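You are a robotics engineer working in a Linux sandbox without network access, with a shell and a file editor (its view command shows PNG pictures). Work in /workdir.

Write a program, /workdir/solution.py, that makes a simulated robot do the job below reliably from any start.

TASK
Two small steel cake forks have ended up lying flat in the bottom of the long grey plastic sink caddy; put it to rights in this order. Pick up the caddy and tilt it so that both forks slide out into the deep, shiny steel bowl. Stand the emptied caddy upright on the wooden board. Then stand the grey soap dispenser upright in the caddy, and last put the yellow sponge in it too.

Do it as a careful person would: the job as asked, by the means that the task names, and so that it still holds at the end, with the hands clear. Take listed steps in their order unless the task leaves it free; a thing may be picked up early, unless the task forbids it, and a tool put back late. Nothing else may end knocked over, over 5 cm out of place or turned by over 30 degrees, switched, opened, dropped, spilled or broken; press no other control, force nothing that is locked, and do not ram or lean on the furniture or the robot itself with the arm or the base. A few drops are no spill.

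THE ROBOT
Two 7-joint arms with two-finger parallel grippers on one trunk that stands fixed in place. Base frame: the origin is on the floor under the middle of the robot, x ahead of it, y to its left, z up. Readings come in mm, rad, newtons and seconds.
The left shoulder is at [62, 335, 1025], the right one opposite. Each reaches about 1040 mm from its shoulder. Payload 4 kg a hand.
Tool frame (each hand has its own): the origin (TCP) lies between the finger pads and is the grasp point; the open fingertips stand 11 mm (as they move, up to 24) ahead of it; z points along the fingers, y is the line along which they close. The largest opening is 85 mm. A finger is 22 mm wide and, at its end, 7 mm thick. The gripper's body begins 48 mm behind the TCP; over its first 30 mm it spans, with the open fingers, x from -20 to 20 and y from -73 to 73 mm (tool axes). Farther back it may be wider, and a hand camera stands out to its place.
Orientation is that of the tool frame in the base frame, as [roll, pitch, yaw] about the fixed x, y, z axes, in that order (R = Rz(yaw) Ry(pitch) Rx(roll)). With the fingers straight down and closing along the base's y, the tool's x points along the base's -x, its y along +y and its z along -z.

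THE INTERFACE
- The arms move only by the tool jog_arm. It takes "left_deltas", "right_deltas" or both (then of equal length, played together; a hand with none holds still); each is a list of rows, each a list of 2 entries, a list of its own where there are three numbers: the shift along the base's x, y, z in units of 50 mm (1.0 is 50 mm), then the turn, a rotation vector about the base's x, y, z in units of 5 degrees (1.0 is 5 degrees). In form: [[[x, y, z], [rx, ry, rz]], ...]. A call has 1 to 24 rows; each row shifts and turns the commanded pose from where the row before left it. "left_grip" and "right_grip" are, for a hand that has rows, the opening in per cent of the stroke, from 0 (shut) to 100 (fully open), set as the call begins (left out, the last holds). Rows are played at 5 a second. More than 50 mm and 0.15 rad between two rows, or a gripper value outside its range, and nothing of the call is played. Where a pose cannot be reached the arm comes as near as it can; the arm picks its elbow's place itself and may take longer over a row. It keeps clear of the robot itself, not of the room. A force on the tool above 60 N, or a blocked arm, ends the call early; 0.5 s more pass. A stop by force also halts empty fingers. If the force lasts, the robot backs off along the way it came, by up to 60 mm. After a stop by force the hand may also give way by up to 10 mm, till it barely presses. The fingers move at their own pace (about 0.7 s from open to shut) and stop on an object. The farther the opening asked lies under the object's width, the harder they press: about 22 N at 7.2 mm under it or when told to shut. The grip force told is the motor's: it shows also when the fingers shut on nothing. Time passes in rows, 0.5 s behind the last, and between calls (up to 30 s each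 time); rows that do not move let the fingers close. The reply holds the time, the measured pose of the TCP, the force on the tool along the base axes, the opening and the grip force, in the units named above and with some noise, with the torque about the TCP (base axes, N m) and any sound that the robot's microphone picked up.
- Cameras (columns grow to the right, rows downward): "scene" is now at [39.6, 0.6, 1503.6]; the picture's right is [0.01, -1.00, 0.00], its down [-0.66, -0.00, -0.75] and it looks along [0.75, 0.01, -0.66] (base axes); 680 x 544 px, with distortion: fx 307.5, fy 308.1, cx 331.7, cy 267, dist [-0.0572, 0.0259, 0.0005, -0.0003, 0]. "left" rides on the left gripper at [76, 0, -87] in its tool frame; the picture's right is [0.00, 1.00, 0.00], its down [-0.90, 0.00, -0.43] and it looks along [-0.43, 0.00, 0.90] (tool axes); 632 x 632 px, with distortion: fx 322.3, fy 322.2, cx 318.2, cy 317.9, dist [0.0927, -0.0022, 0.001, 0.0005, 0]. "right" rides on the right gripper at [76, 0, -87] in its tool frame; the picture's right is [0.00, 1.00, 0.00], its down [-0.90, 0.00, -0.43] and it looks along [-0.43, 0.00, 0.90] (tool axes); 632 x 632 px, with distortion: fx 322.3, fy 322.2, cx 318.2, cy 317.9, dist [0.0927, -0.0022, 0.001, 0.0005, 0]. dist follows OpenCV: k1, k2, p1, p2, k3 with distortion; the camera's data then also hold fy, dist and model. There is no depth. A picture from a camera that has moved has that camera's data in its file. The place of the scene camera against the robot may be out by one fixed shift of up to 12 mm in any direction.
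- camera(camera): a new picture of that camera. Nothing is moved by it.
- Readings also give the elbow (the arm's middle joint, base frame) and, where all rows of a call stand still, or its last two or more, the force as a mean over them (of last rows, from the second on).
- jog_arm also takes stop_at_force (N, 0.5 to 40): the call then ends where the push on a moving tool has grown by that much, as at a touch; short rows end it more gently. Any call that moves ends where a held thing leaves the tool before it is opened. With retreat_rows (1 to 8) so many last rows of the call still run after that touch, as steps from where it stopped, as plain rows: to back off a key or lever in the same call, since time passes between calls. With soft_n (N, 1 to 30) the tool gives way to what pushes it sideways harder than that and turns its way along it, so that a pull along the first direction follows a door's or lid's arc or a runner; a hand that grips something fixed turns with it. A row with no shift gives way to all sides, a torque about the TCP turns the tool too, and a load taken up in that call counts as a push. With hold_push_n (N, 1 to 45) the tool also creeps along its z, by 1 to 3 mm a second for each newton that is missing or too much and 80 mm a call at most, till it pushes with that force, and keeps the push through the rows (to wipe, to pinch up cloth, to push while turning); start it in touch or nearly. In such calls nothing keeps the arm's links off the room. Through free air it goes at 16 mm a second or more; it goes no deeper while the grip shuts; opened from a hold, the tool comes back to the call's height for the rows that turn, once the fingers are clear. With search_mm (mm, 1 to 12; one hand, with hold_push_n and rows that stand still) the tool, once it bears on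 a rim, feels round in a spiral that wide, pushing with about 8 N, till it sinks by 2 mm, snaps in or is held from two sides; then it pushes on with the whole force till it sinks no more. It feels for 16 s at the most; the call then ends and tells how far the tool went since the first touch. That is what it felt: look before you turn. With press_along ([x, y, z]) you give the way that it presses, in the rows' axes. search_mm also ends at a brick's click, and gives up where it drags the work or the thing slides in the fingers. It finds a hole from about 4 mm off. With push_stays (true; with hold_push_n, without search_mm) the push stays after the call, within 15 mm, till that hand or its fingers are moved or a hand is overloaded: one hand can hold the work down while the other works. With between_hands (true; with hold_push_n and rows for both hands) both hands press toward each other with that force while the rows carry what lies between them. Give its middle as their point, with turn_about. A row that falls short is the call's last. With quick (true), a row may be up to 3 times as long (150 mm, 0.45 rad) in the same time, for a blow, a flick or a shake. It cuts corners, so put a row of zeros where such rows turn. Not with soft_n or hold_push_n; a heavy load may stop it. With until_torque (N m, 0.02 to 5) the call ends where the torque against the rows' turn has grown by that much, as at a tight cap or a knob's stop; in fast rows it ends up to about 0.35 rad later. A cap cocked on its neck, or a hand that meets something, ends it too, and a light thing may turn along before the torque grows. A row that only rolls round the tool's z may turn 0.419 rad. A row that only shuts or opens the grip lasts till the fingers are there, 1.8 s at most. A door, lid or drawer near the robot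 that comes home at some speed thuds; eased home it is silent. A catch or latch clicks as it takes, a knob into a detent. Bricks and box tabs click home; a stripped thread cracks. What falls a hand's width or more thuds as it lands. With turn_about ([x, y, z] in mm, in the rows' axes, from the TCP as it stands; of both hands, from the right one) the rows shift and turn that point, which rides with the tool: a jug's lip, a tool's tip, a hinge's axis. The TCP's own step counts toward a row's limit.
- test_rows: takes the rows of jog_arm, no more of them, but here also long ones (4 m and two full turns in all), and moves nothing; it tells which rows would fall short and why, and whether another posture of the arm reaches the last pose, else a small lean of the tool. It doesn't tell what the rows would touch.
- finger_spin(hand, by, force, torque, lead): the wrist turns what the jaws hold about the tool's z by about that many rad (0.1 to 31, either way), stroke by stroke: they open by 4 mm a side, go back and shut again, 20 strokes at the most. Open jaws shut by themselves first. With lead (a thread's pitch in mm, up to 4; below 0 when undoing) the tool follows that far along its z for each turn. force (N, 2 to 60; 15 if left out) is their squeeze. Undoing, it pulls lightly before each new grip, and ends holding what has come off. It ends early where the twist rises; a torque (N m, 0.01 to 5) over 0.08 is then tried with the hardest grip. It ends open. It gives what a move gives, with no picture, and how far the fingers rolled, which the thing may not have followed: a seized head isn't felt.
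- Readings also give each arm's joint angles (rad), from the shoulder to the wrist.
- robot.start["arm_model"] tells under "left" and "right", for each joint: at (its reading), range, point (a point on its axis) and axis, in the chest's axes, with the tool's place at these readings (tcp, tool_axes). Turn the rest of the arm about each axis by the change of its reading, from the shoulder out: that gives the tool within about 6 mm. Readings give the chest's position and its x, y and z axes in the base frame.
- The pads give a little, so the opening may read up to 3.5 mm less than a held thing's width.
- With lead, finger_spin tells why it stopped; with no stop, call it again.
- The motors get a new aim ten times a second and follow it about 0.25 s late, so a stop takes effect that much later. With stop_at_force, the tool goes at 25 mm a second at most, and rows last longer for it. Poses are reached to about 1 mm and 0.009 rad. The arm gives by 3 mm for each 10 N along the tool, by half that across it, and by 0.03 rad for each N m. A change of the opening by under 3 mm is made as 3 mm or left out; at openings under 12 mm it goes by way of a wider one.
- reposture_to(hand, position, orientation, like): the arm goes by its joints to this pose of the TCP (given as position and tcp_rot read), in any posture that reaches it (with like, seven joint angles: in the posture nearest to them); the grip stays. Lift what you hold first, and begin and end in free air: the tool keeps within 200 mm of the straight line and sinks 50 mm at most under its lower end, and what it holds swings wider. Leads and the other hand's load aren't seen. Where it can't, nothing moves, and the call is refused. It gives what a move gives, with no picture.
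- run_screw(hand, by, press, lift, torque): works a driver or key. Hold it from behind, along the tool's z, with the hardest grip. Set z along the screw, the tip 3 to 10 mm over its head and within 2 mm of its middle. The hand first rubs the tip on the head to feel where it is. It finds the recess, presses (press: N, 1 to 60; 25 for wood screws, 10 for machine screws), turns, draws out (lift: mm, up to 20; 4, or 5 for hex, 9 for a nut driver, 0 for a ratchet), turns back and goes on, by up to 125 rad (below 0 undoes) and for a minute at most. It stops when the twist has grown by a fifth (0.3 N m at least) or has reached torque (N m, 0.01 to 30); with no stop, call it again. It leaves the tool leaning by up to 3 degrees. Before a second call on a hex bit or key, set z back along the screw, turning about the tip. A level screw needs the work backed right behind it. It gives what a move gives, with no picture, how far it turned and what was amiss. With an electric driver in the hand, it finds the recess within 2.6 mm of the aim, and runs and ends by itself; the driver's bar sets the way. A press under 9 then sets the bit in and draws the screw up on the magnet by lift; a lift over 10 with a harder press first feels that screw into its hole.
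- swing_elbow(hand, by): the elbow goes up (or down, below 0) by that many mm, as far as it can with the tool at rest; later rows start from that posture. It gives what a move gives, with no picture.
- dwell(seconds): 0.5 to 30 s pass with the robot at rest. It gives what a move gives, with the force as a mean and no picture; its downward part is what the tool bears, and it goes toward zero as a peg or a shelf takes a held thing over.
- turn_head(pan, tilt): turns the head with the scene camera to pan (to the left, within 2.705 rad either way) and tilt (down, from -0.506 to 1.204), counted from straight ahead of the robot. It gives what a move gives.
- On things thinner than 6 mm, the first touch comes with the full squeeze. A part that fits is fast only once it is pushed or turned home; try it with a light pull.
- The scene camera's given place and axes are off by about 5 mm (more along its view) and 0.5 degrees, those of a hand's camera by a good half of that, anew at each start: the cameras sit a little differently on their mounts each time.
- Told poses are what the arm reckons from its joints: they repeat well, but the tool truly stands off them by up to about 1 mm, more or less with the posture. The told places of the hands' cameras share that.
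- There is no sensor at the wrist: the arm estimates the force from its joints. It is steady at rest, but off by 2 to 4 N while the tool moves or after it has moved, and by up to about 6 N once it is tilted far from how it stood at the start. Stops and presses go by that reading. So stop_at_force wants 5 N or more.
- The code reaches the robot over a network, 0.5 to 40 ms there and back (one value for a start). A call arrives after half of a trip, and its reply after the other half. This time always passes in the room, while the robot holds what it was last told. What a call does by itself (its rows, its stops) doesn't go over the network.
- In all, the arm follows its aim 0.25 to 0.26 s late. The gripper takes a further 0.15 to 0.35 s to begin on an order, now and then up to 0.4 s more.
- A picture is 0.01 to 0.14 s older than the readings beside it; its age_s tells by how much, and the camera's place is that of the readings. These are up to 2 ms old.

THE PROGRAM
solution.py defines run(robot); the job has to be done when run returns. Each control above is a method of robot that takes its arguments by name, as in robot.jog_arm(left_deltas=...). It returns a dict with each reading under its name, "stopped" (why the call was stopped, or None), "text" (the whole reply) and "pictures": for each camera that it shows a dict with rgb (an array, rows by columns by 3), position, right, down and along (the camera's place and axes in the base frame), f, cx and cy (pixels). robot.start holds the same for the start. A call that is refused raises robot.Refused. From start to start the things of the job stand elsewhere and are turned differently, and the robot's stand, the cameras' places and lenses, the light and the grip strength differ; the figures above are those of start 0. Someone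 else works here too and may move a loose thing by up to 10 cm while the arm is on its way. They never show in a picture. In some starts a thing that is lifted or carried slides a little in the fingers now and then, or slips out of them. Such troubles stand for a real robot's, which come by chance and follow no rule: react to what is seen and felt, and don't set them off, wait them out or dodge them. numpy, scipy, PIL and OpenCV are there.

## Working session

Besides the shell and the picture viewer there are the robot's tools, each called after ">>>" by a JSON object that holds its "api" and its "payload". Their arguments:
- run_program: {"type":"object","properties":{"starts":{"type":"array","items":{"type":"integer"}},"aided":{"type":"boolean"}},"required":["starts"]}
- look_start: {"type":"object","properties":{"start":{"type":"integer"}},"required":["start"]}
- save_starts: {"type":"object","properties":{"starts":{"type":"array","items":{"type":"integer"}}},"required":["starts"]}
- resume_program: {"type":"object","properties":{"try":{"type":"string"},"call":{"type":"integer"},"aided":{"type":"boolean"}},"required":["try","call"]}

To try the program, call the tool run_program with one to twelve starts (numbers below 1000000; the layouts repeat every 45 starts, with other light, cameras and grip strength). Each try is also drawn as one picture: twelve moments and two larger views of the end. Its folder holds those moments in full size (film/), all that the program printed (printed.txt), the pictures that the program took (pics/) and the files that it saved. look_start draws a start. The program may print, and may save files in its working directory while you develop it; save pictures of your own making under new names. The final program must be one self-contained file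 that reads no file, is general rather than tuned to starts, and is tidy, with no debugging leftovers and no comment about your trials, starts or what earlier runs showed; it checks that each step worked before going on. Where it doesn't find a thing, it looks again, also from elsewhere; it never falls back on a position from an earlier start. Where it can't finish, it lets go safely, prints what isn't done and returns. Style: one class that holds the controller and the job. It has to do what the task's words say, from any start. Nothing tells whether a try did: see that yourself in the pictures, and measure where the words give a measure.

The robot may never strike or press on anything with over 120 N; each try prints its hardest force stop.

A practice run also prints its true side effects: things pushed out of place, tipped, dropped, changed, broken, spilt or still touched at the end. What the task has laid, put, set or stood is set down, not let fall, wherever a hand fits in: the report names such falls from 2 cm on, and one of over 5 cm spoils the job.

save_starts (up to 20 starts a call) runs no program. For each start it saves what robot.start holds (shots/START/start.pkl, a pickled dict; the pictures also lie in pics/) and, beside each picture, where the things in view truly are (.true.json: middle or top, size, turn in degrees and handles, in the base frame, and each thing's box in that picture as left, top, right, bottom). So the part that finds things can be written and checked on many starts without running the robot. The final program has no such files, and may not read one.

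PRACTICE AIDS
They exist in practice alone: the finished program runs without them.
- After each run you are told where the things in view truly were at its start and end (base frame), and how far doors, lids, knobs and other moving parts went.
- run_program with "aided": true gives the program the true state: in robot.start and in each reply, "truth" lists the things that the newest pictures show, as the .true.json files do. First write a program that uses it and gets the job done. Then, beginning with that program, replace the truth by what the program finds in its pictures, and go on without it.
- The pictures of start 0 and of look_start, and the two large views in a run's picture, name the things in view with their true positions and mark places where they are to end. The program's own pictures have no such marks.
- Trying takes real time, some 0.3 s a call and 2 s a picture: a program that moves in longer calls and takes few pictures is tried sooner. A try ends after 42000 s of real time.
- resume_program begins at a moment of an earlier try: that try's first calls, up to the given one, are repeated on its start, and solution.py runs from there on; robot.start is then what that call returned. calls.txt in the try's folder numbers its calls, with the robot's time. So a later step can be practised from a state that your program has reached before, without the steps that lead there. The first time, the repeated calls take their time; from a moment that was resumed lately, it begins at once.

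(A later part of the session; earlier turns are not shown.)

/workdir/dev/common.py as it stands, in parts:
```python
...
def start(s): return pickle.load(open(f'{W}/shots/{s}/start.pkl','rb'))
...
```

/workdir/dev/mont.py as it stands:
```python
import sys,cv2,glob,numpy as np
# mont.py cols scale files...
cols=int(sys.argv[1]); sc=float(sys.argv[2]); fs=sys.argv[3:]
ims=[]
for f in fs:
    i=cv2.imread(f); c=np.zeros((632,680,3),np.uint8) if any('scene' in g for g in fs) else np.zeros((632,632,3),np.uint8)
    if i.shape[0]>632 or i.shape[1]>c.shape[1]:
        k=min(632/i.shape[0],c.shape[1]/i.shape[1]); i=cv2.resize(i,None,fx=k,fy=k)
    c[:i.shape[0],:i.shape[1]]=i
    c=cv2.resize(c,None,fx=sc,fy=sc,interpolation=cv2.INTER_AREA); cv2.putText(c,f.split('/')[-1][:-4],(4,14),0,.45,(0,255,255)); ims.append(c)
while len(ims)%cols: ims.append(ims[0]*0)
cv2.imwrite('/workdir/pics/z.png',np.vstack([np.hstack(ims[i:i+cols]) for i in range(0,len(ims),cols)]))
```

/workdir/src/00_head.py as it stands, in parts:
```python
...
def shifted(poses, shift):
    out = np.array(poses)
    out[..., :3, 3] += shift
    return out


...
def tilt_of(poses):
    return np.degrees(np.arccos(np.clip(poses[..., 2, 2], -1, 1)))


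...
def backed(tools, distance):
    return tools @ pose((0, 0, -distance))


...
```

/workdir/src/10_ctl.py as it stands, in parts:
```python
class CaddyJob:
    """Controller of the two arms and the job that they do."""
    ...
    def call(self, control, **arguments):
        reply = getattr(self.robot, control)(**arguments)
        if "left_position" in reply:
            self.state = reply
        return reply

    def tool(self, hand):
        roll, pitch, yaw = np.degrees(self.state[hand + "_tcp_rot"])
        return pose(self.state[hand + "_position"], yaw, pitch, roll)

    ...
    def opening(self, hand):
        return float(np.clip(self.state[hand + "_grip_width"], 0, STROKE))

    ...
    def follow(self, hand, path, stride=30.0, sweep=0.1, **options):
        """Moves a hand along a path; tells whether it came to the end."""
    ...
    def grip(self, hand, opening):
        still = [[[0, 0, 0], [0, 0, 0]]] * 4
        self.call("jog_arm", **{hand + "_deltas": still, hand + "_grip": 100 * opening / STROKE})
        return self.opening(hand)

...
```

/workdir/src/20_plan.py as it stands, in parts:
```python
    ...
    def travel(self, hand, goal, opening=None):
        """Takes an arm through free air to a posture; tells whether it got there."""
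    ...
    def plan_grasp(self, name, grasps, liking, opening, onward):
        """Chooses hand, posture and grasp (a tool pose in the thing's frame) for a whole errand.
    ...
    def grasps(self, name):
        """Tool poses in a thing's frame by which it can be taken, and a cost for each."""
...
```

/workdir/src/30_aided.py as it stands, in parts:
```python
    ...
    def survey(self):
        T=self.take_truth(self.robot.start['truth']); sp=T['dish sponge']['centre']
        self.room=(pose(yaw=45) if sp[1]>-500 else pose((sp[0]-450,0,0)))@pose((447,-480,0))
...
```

>>> {"api": "run_program", "payload": {"starts": [16,12], "aided": true}}

```text
start 16: the program ran to its end; ended at 76 s after 47 calls; force stops 0; side effects: soap bottle tipped; picture: runs/006_start16/film.png
truly, at the start (base frame, mm): sink caddy middle [470.0, -590.0, 927.0], turned 32.0 degrees; small steel mixing bowl middle [570.0, -364.0, 956.0], turned 96.0 degrees; cake fork middle [477.0, -602.0, 907.0], turned 32.0 degrees; sandwich board middle [234.0, -617.0, 906.0], turned -111.0 degrees; washing-up liquid dispenser middle [910.0, -361.0, 962.0], turned -123.0 degrees; dish sponge middle [400.0, -720.0, 915.0]; hob spark button middle [505.0, 375.0, 964.0], slid to -0.0 (shut 0.0, open 3.0); front left hob knob middle [585.0, 375.0, 970.0], turned to 0.0 degrees (shut 0.0, open 160.0); blue dish cloth middle [524.0, 217.0, 916.0], its own corners [[437.0, 247.0, 901.0], [485.0, 147.0, 902.0], [604.0, 129.0, 901.0], [564.0, 329.0, 924.0]], 51% lying open; steel soup pot lid middle [605.0, 555.0, 1089.0], turned -90.0 degrees; back left hob knob middle [670.0, 375.0, 970.0], turned to 0.0 degrees (shut 0.0, open 160.0); steel soup pot middle [605.0, 555.0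, 1027.0], turned -90.0 degrees; front right hob knob middle [755.0, 375.0, 970.0], turned to 0.0 degrees (shut 0.0, open 160.0); hob drawer middle [626.0, 379.0, 764.0], slid to 0.0 (shut 0.0, open 379.0)
truly, at the end (base frame, mm): sink caddy middle [208.0, -615.0, 939.0], turned -111.0 degrees; small steel mixing bowl middle [570.0, -364.0, 956.0], turned 96.0 degrees; cake fork middle [532.0, -375.0, 962.0], turned -120.0 degrees; sandwich board middle [234.0, -617.0, 906.0], turned -111.0 degrees; washing-up liquid dispenser middle [301.0, -649.0, 951.0], turned 128.0 degrees; sink caddy top [208.0, -615.0, 918.0], turned -111.0 degrees; dish sponge middle [400.0, -720.0, 915.0]; soap pump middle [243.0, -592.0, 994.0], slid to -0.0 (shut 0.0, open 14.0); hob spark button middle [505.0, 375.0, 964.0], slid to -0.0 (shut 0.0, open 3.0); front left hob knob middle [585.0, 375.0, 970.0], turned to 0.0 degrees (shut 0.0, open 160.0); blue dish cloth middle [524.0, 217.0, 916.0], its own corners [[437.0, 247.0, 901.0], [485.0, 147.0, 902.0], [604.0, 129.0, 901.0], [564.0, 329.0, 924.0]], 51% lying open; steel soup pot lid middle [605.0, 555.0, 1089.0], turned -90.0 degrees; blue patterned glass middle [330.0, -820.0, 963.0], turned -133.0 degrees; blue patterned glass middle [250.0, -820.0, 963.0], turned -40.0 degrees; back left hob knob middle [670.0, 375.0, 970.0], turned to 0.0 degrees (shut 0.0, open 160.0); steel soup pot middle [605.0, 555.0, 1027.0], turned -90.0 degrees
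truly, parts that move: hob spark button slides from 0 (shut) to 3 (open) mm: -0 at the start, -0 to -0 on the way, -0 at the end; front left hob knob turns from 0 (shut) to 160 (open) degrees: 0 at the start, 0 to 0 on the way, 0 at the end; back left hob knob turns from 0 (shut) to 160 (open) degrees: 0 at the start, 0 to 0 on the way, 0 at the end; front right hob knob turns from 0 (shut) to 160 (open) degrees: 0 at the start, 0 to 0 on the way, 0 at the end; hob drawer slides from 0 (shut) to 379 (open) mm: 0 at the start, 0 to 0 on the way, 0 at the end; soap pump slides from 0 (shut) to 14 (open) mm: -0 at the start, -0 to -0 on the way, -0 at the end; tap spout turns from -35 (shut) to 50 (open) degrees: 0 at the start, 0 to 0 on the way, 0 at the end; kitchen tap lever turns from 0 (shut) to 48 (open) degrees: -0 at the start, -0 to -0 on the way, -0 at the end
grasp caddy right [-55.  41.  43.] [-1.85  0.46 -1.03  1.71 -0.14  1.12  1.5 ]
width 6.0 [-0.1, -0.8, 6.5] 39.3
  load caddy exp [ 469. -589.  954.] 32.0 1.0 true [467.0, -587.0, 955.0] 32.0 4 w 6.0 [-0.5, 0.6, -1.3] [-0.34, 0.07, -0.08]
   forks [([-0.0, 17.0, 9.0], 4), ([-0.0, -11.0, 8.0], 4)]
pour [4.92309926] [225.] [-1.672  0.511 -0.951  1.822 -0.124  0.897  1.442]
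True
  load caddy exp [ 641. -293. 1126.] -134.0 70.0 true [644.0, -294.0, 1121.0] -135.0 72 w 6.0 [0.6, -0.6, -0.6] [-0.1, 0.02, 0.04]
   forks [([28.0, -0.0, 4.0], 72), ([28.0, -20.0, 3.0], 72)]
True
: [126.0, -577.1, 1359.0]
right joints allow a turn about the tool's z of: [2.094, -5.934]
chest position: [0.2, -0.1, 1024.9]
chest axes: [[1.0, 0.0, 0.0], [0.0, 1.0, 0.0], [0.0, 0.0, 1.0]]
head pan, tilt: [-0.866, 0.824]
  load caddy exp [ 586. -346. 1122.] 46.0 118.0 true [590.0, -346.0, 1120.0] 46.0 120 w 6.0 [1.2, 0.5, -0.6] [-0.18, 0.16, 0.14]
   forks []
deliver [2.88565065] [-1.283  0.661 -0.789  1.808 -1.302  1.14  -0.855]
True
  load caddy exp [ 235. -617. 1062.] -111.0 0.0 true [235.0, -621.0, 1060.0] -111.0 4 w 6.0 [-0.6, -1.1, -1.4] [0.03, 0.05, 0.01]
   forks [([-312.0, 210.0, -69.0], 65), ([-332.0, 192.0, -72.0], 59)]
down None [-1.4, 1.6, 4.1] [ 0.4 -0.3  2.5]
grasp dispenser right [ 0.  0. 72.] [ 0.32  0.66  0.45  1.59  0.34 -0.1  -0.63]
width 54.7 [1.2, -0.2, -0.4] 40.4
  load dispenser exp [ 910. -362.  993.] 147.0 0.0 true [910.0, -362.0, 972.0] -127.0 2 w 55.2 [0.0, 0.0, -4.1] [-0.18, -0.21, 0.04]
deliver [10.99166314] [ 0.143  0.831  0.248  1.253  0.447  0.045 -0.665]
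False
  load dispenser exp [ 846. -381. 1039.] 135.0 0.0 true [883.0, -376.0, 967.0] -110.0 12 w 23.2 [1.2, -1.9, -0.3] [0.13, -0.05, 0.29]
down None [-1.2, 0.5, -1.4] [0.3 0.6 0. ]
Not done: no way to take the sponge

start 12: the program ran to its end; ended at 69 s after 45 calls; force stops 0; side effects: none; picture: runs/006_start12/film.png
truly, at the start (base frame, mm): sink caddy middle [738.0, -66.0, 927.0], turned 50.0 degrees; small steel mixing bowl middle [635.0, 103.0, 956.0], turned -36.0 degrees; cake fork middle [727.0, -57.0, 907.0], turned 50.0 degrees; cake fork middle [749.0, -76.0, 907.0], turned 50.0 degrees; sandwich board middle [547.0, -268.0, 906.0], turned -125.0 degrees; washing-up liquid dispenser middle [843.0, 310.0, 962.0], turned -180.0 degrees; sink caddy top [738.0, -66.0, 906.0], turned 50.0 degrees; dish sponge middle [827.0, -191.0, 915.0]
truly, at the end (base frame, mm): sink caddy middle [545.0, -265.0, 939.0], turned 25.0 degrees; small steel mixing bowl middle [635.0, 103.0, 956.0], turned -36.0 degrees; cake fork middle [642.0, 149.0, 966.0], turned 82.0 degrees; cake fork middle [675.0, 124.0, 966.0], turned 14.0 degrees; sandwich board middle [547.0, -268.0, 906.0], turned -124.0 degrees; washing-up liquid dispenser middle [590.0, -244.0, 980.0], turned 176.0 degrees; sink caddy top [545.0, -265.0, 918.0], turned 25.0 degrees; dish sponge middle [827.0, -191.0, 915.0]; soap pump middle [592.0, -229.0, 1072.0], slid to -0.0 (shut 0.0, open 14.0); water glass middle [580.0, -453.0, 963.0], turned -20.0 degrees; blue patterned glass middle [735.0, -424.0, 963.0], turned -139.0 degrees; blue patterned glass middle [792.0, -368.0, 963.0], turned 5.0 degrees; glass water jug middle [572.0, -580.0, 1008.0], turned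 -155.0 degrees; corner drawer middle [537.0, -477.0, 765.0], slid to 0.0 (shut 0.0, open 379.0); blue patterned glass middle [849.0, -311.0, 963.0], turned -88.0 degrees; black patterned coffee cup middle [377.0, -641.0, 931.0], turned -26.0 degrees
truly, parts that move: soap pump slides from 0 (shut) to 14 (open) mm: -0 at the start, -0 to -0 on the way, -0 at the end; tap spout turns from -35 (shut) to 50 (open) degrees: 0 at the start, 0 to 0 on the way, 0 at the end; corner drawer slides from 0 (shut) to 379 (open) mm: 0 at the start, 0 to 0 on the way, 0 at the end
grasp caddy left [-98.   0.  43.] [ 0.6   0.56 -0.05  1.42 -0.04  0.47  0.1 ]
width 6.9 [-0.2, 1.6, 1.6] 22.1
  load caddy exp [737. -67. 954.] 50.0 2.0 true [736.0, -68.0, 950.0] 50.0 4 w 6.0 [-0.6, 1.2, -4.0] [-0.36, -0.2, -0.15]
   forks [([-3.0, 15.0, 4.0], 4), ([-2.0, -14.0, 4.0], 4)]
pour [6.75324999] [75.] [ 0.614  0.747 -0.042  1.227 -0.026  0.468  0.079]
True
  load caddy exp [ 609.    7. 1125.] 75.0 69.0 true [606.0, -1.0, 1125.0] 75.0 72 w 6.0 [1.2, 0.3, -1.9] [0.05, -0.03, -0.04]
   forks [([22.0, 16.0, -2.0], 72), ([22.0, -11.0, -1.0], 72)]
True
: [22.1, -320.0, 1443.9]
left joints allow a turn about the tool's z of: [2.269, -4.014]
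chest position: [0.1, -0.1, 1024.8]
chest axes: [[1.0, 0.0, 0.0], [0.0, 1.0, 0.0], [0.0, 0.0, 1.0]]
head pan, tilt: [0.045, 0.672]
  load caddy exp [ 629.   79. 1123.] -104.0 118.0 true [626.0, 74.0, 1129.0] -104.0 121 w 6.0 [-1.1, 1.8, -1.8] [0.13, 0.06, 0.09]
   forks [([105.0, 6.0, 164.0], 65), ([112.0, -32.0, 150.0], 66)]
deliver [5.86959901] [-0.639  0.864 -0.789  1.813 -1.808  1.194  0.862]
True
  load caddy exp [ 546. -268. 1063.] 25.0 0.0 true [544.0, -265.0, 1047.0] 25.0 7 w 6.0 [0.0, 1.3, -3.3] [-0.43, -0.01, 0.04]
   forks [([265.0, 336.0, -68.0], 65), ([284.0, 299.0, -68.0], 66)]
down None [-0.1, -1.1, 7.5] [ 0.3 -1.7  8.6]
grasp dispenser left [ 0.  0. 72.] [-0.22  0.57 -0.52  1.8  -1.   -0.5   1.03]
width 54.7 [-3.0, 2.0, -0.8] 21.3
  load dispenser exp [844. 310. 993.] 90.0 0.0 true [844.0, 311.0, 993.0] -180.0 0 w 54.7 [-1.8, 1.7, -3.6] [-0.16, -0.28, -0.26]
deliver [9.52253356] [-0.162  0.747 -0.44   1.517 -1.141 -0.428  1.236]
True
  load dispenser exp [ 589. -243. 1049.] 85.0 1.0 true [589.0, -243.0, 1049.0] 175.0 1 w 54.7 [-1.4, 2.2, -2.8] [-0.29, -0.14, -0.22]
down None [-1.1, 2.0, -2.4] [ 0.  -0.4  0.3]
Not done: no way to take the sponge
```

View /workdir/runs/006_start16/film.png

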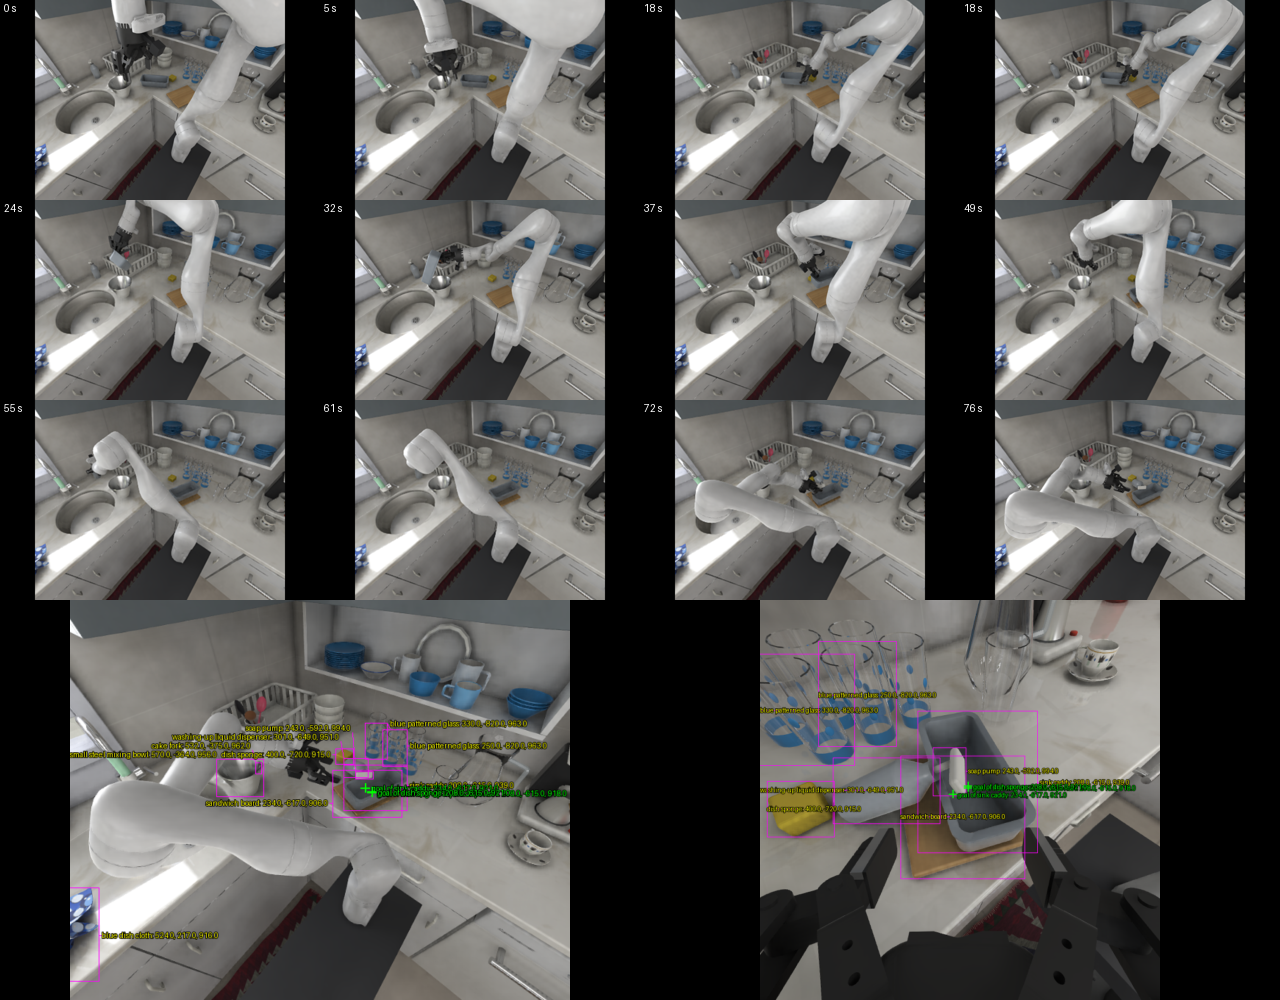

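```bash
cd /workdir && ls runs/006_start16/pics/*.png | xargs -n1 basename | tr '\n' ' '; python3 dev/mont.py 4 0.75 $(ls runs/006_start16/pics/*right.png | tail -n +2 | head -12)
```

```text
000_left.png 000_right.png 000_scene.png 008_right.png 010_right.png 015_right.png 016_scene.png 020_right.png 021_scene.png 023_right.png 024_scene.png 026_right.png 027_scene.png 033_right.png 039_right.png 042_right.png 046_right.png 049_right.png 057_right.png 
```

View /workdir/pics/z.png

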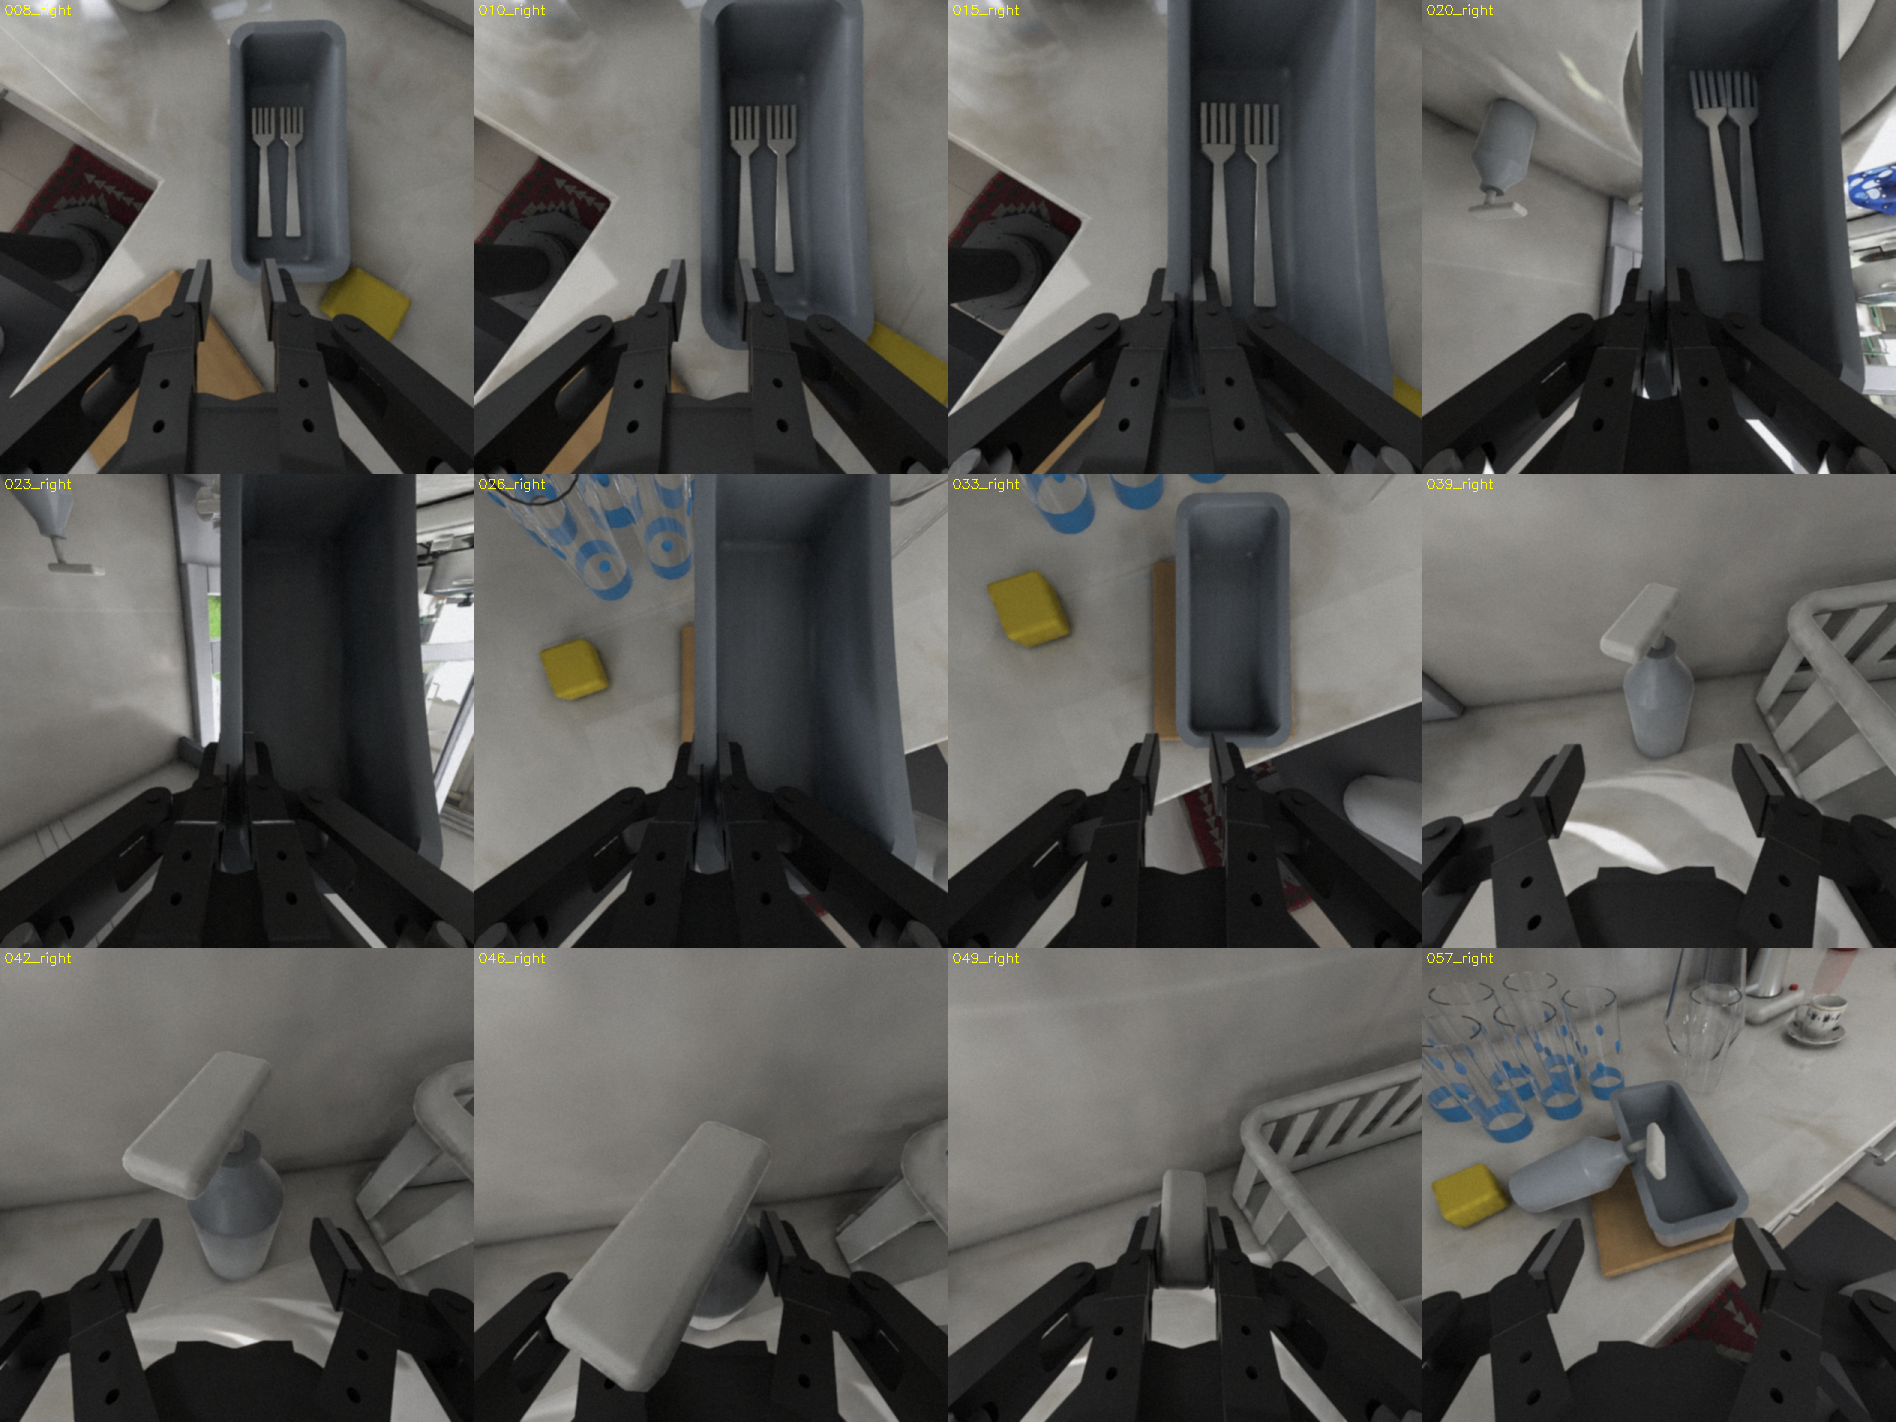

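```bash
cd /workdir && cat > src/91_devtail.py <<'E'

class Logger:
    def __init__(s, robot):
        s.r=robot; s.start=robot.start; s.Refused=robot.Refused; s.log=[('start',{},{k:v for k,v in robot.start.items() if k!='pictures'})]
    def __getattr__(s, name):
        def f(**k):
            try: r=getattr(s.r,name)(**k)
            except s.Refused as e:
                s.log.append((name,k,{'refused':str(e)})); print('REFUSED',name,e); raise
            s.log.append((name,k,{a:b for a,b in r.items() if a!='pictures'}))
            return r
        return f
def run(robot):
    import pickle
    L=Logger(robot); job=CaddyJob(L)
    try: job.run()
    finally: pickle.dump(L.log,open('log.pkl','wb'))
E
cat > /tmp/probe.py <<'E'
    def run(self):
        self.survey(); h='right'; name='dispenser'
        G,L=self.grasps(name)
        o=self.plan_grasp(name,G,L,80,lambda h,q,t,g:np.zeros(len(q)))
        _,h,q,g=[x for x in o if abs(tilt_of(x[3])-110)<1][0]
        self.travel(h,q,80); base=self.things[name]@g
        def tr():
            r=self.call('camera',camera=h); t=[t for t in r['truth'] if t['name']==self.NAMES[name]]
            return t and (t[0]['centre'],t[0]['tilt'])
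        self.follow(h,base)
        for z in (72,90,100,110,122,50):
            self.follow(h,shifted(base,(0,0,z-72))); print(z,self.grip(h,0),self.state[h+'_grip_force']); self.grip(h,80)
        for z in (72,72,50):
            self.follow(h,shifted(base,(0,0,z-72))); print('grasp at',z,self.grip(h,0))
            for up in (10,30,60,100,0):
                self.follow(h,shifted(base,(0,0,z-72+up)),stride=10,stop_at_force=15); print('  ',up,self.tool(h)[2,3],tr(),self.opening(h),self.state[h+'_force'],self.state['stopped'])
            self.grip(h,80)
        self.follow(h,backed(base,100))
E
cat src/00_head.py src/10_ctl.py src/20_plan.py src/30_aided.py /tmp/probe.py src/91_devtail.py > solution.py
```

```text
(no output)
```

>>> {"api": "run_program", "payload": {"starts": [16], "aided": true}}

```text
start 16: the program ran to its end; ended at 93 s after 65 calls; force stops 0; side effects: none; picture: runs/007_start16/film.png
truly, at the start (base frame, mm): sink caddy middle [470.0, -590.0, 927.0], turned 32.0 degrees; small steel mixing bowl middle [570.0, -364.0, 956.0], turned 96.0 degrees; cake fork middle [477.0, -602.0, 907.0], turned 32.0 degrees; sandwich board middle [234.0, -617.0, 906.0], turned -111.0 degrees; washing-up liquid dispenser middle [910.0, -361.0, 962.0], turned -123.0 degrees; dish sponge middle [400.0, -720.0, 915.0]; hob spark button middle [505.0, 375.0, 964.0], slid to -0.0 (shut 0.0, open 3.0); front left hob knob middle [585.0, 375.0, 970.0], turned to 0.0 degrees (shut 0.0, open 160.0); blue dish cloth middle [524.0, 217.0, 916.0], its own corners [[437.0, 247.0, 901.0], [485.0, 147.0, 902.0], [604.0, 129.0, 901.0], [564.0, 329.0, 924.0]], 51% lying open; steel soup pot lid middle [605.0, 555.0, 1089.0], turned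 -90.0 degrees; back left hob knob middle [670.0, 375.0, 970.0], turned to 0.0 degrees (shut 0.0, open 160.0); steel soup pot middle [605.0, 555.0, 1027.0], turned -90.0 degrees; front right hob knob middle [755.0, 375.0, 970.0], turned to 0.0 degrees (shut 0.0, open 160.0); hob drawer middle [626.0, 379.0, 764.0], slid to 0.0 (shut 0.0, open 379.0)
truly, at the end (base frame, mm): sink caddy middle [470.0, -590.0, 927.0], turned 32.0 degrees; small steel mixing bowl middle [570.0, -364.0, 956.0], turned 96.0 degrees; sandwich board middle [234.0, -617.0, 906.0], turned -111.0 degrees; washing-up liquid dispenser middle [907.0, -362.0, 963.0], turned -126.0 degrees; dish sponge middle [400.0, -720.0, 915.0]; soap pump middle [894.0, -353.0, 1054.0], slid to -0.0 (shut 0.0, open 14.0); kitchen tap lever middle [844.0, -171.0, 967.0], turned to -0.0 degrees (shut 0.0, open 48.0); cutlery cup middle [750.0, -535.0, 967.0], turned -90.0 degrees; hob spark button middle [505.0, 375.0, 964.0], slid to -0.0 (shut 0.0, open 3.0); serving spoon middle [751.0, -556.0, 1003.0], turned -82.0 degrees; front left hob knob middle [585.0, 375.0, 970.0], turned to 0.0 degrees (shut 0.0, open 160.0); tap spout middle [804.0, -100.0, 1117.0], turned to 0.0 degrees (shut -35.0, open 50.0); blue dish cloth middle [524.0, 217.0, 916.0], its own corners [[437.0, 247.0, 901.0], [485.0, 147.0, 902.0], [604.0, 129.0, 901.0], [564.0, 329.0, 924.0]], 51% lying open; steel soup pot lid middle [605.0, 555.0, 1089.0], turned -90.0 degrees; dish rack middle [810.0, -670.0, 963.0], turned -90.0 degrees; back left hob knob middle [670.0, 375.0, 970.0], turned to 0.0 degrees (shut 0.0, open 160.0)
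truly, parts that move: hob spark button slides from 0 (shut) to 3 (open) mm: -0 at the start, -0 to -0 on the way, -0 at the end; front left hob knob turns from 0 (shut) to 160 (open) degrees: 0 at the start, 0 to 0 on the way, 0 at the end; back left hob knob turns from 0 (shut) to 160 (open) degrees: 0 at the start, 0 to 0 on the way, 0 at the end; front right hob knob turns from 0 (shut) to 160 (open) degrees: 0 at the start, 0 to 0 on the way, 0 at the end; hob drawer slides from 0 (shut) to 379 (open) mm: 0 at the start, 0 to 0 on the way, 0 at the end; tap spout turns from -35 (shut) to 50 (open) degrees: 0 at the start, 0 to 0 on the way, 0 at the end; kitchen tap lever turns from 0 (shut) to 48 (open) degrees: -0 at the start, -0 to -0 on the way, -0 at the end; soap pump slides from 0 (shut) to 14 (open) mm: -0 at the start, -0 to -0 on the way, -0 at the end
72 54.7 40.0
90 55.2 39.8
100 54.7 40.2
110 42.3 40.6
122 30.4 41.5
50 53.6 40.0
grasp at 72 54.5
   10 981.5 ([904.0, -362.0, 976.0], 0) 54.5 [1.8, -0.2, -2.2] None
   30 1003.1 ([905.0, -360.0, 997.0], 0) 54.5 [0.1, -1.9, -4.1] None
   60 1031.9 ([904.0, -361.0, 1026.0], 1) 54.5 [1.6, -1.4, -3.2] None
   100 1072.0 ([904.0, -361.0, 1066.0], 0) 54.5 [-0.4, 0.5, -3.5] None
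   0 971.0 ([904.0, -361.0, 965.0], 0) 54.5 [2.2, -0.8, -3.7] None
grasp at 72 54.7
   10 980.6 ([906.0, -362.0, 970.0], 0) 54.7 [0.2, -1.6, -3.7] None
   30 1003.4 ([906.0, -360.0, 993.0], 0) 54.7 [1.0, -1.1, -3.5] None
   60 1031.3 ([905.0, -362.0, 1021.0], 1) 54.7 [0.6, 1.1, -3.8] None
   100 1072.2 ([906.0, -361.0, 1062.0], 1) 54.7 [1.4, -1.0, -3.5] None
   0 972.7 ([906.0, -361.0, 963.0], 0) 54.7 [-0.4, 0.3, -1.5] None
grasp at 50 53.6
   10 960.3 ([907.0, -361.0, 972.0], 1) 53.6 [0.4, -0.1, -4.5] None
   30 979.7 ([907.0, -361.0, 969.0], 4) 54.5 [-0.6, -2.4, -3.5] None
   60 1009.2 ([906.0, -361.0, 998.0], 3) 54.5 [-1.1, 0.7, -2.2] None
   100 1050.5 ([907.0, -361.0, 1040.0], 3) 54.5 [1.8, -0.2, -3.1] None
   0 973.5 ([906.0, -362.0, 963.0], 1) 54.5 [0.4, -1.3, -2.2] stopped in row 11 (right hand): the force on the tool changed by as much as was asked; the commanded pose now lies on the row's line, as far along as the tool got
```

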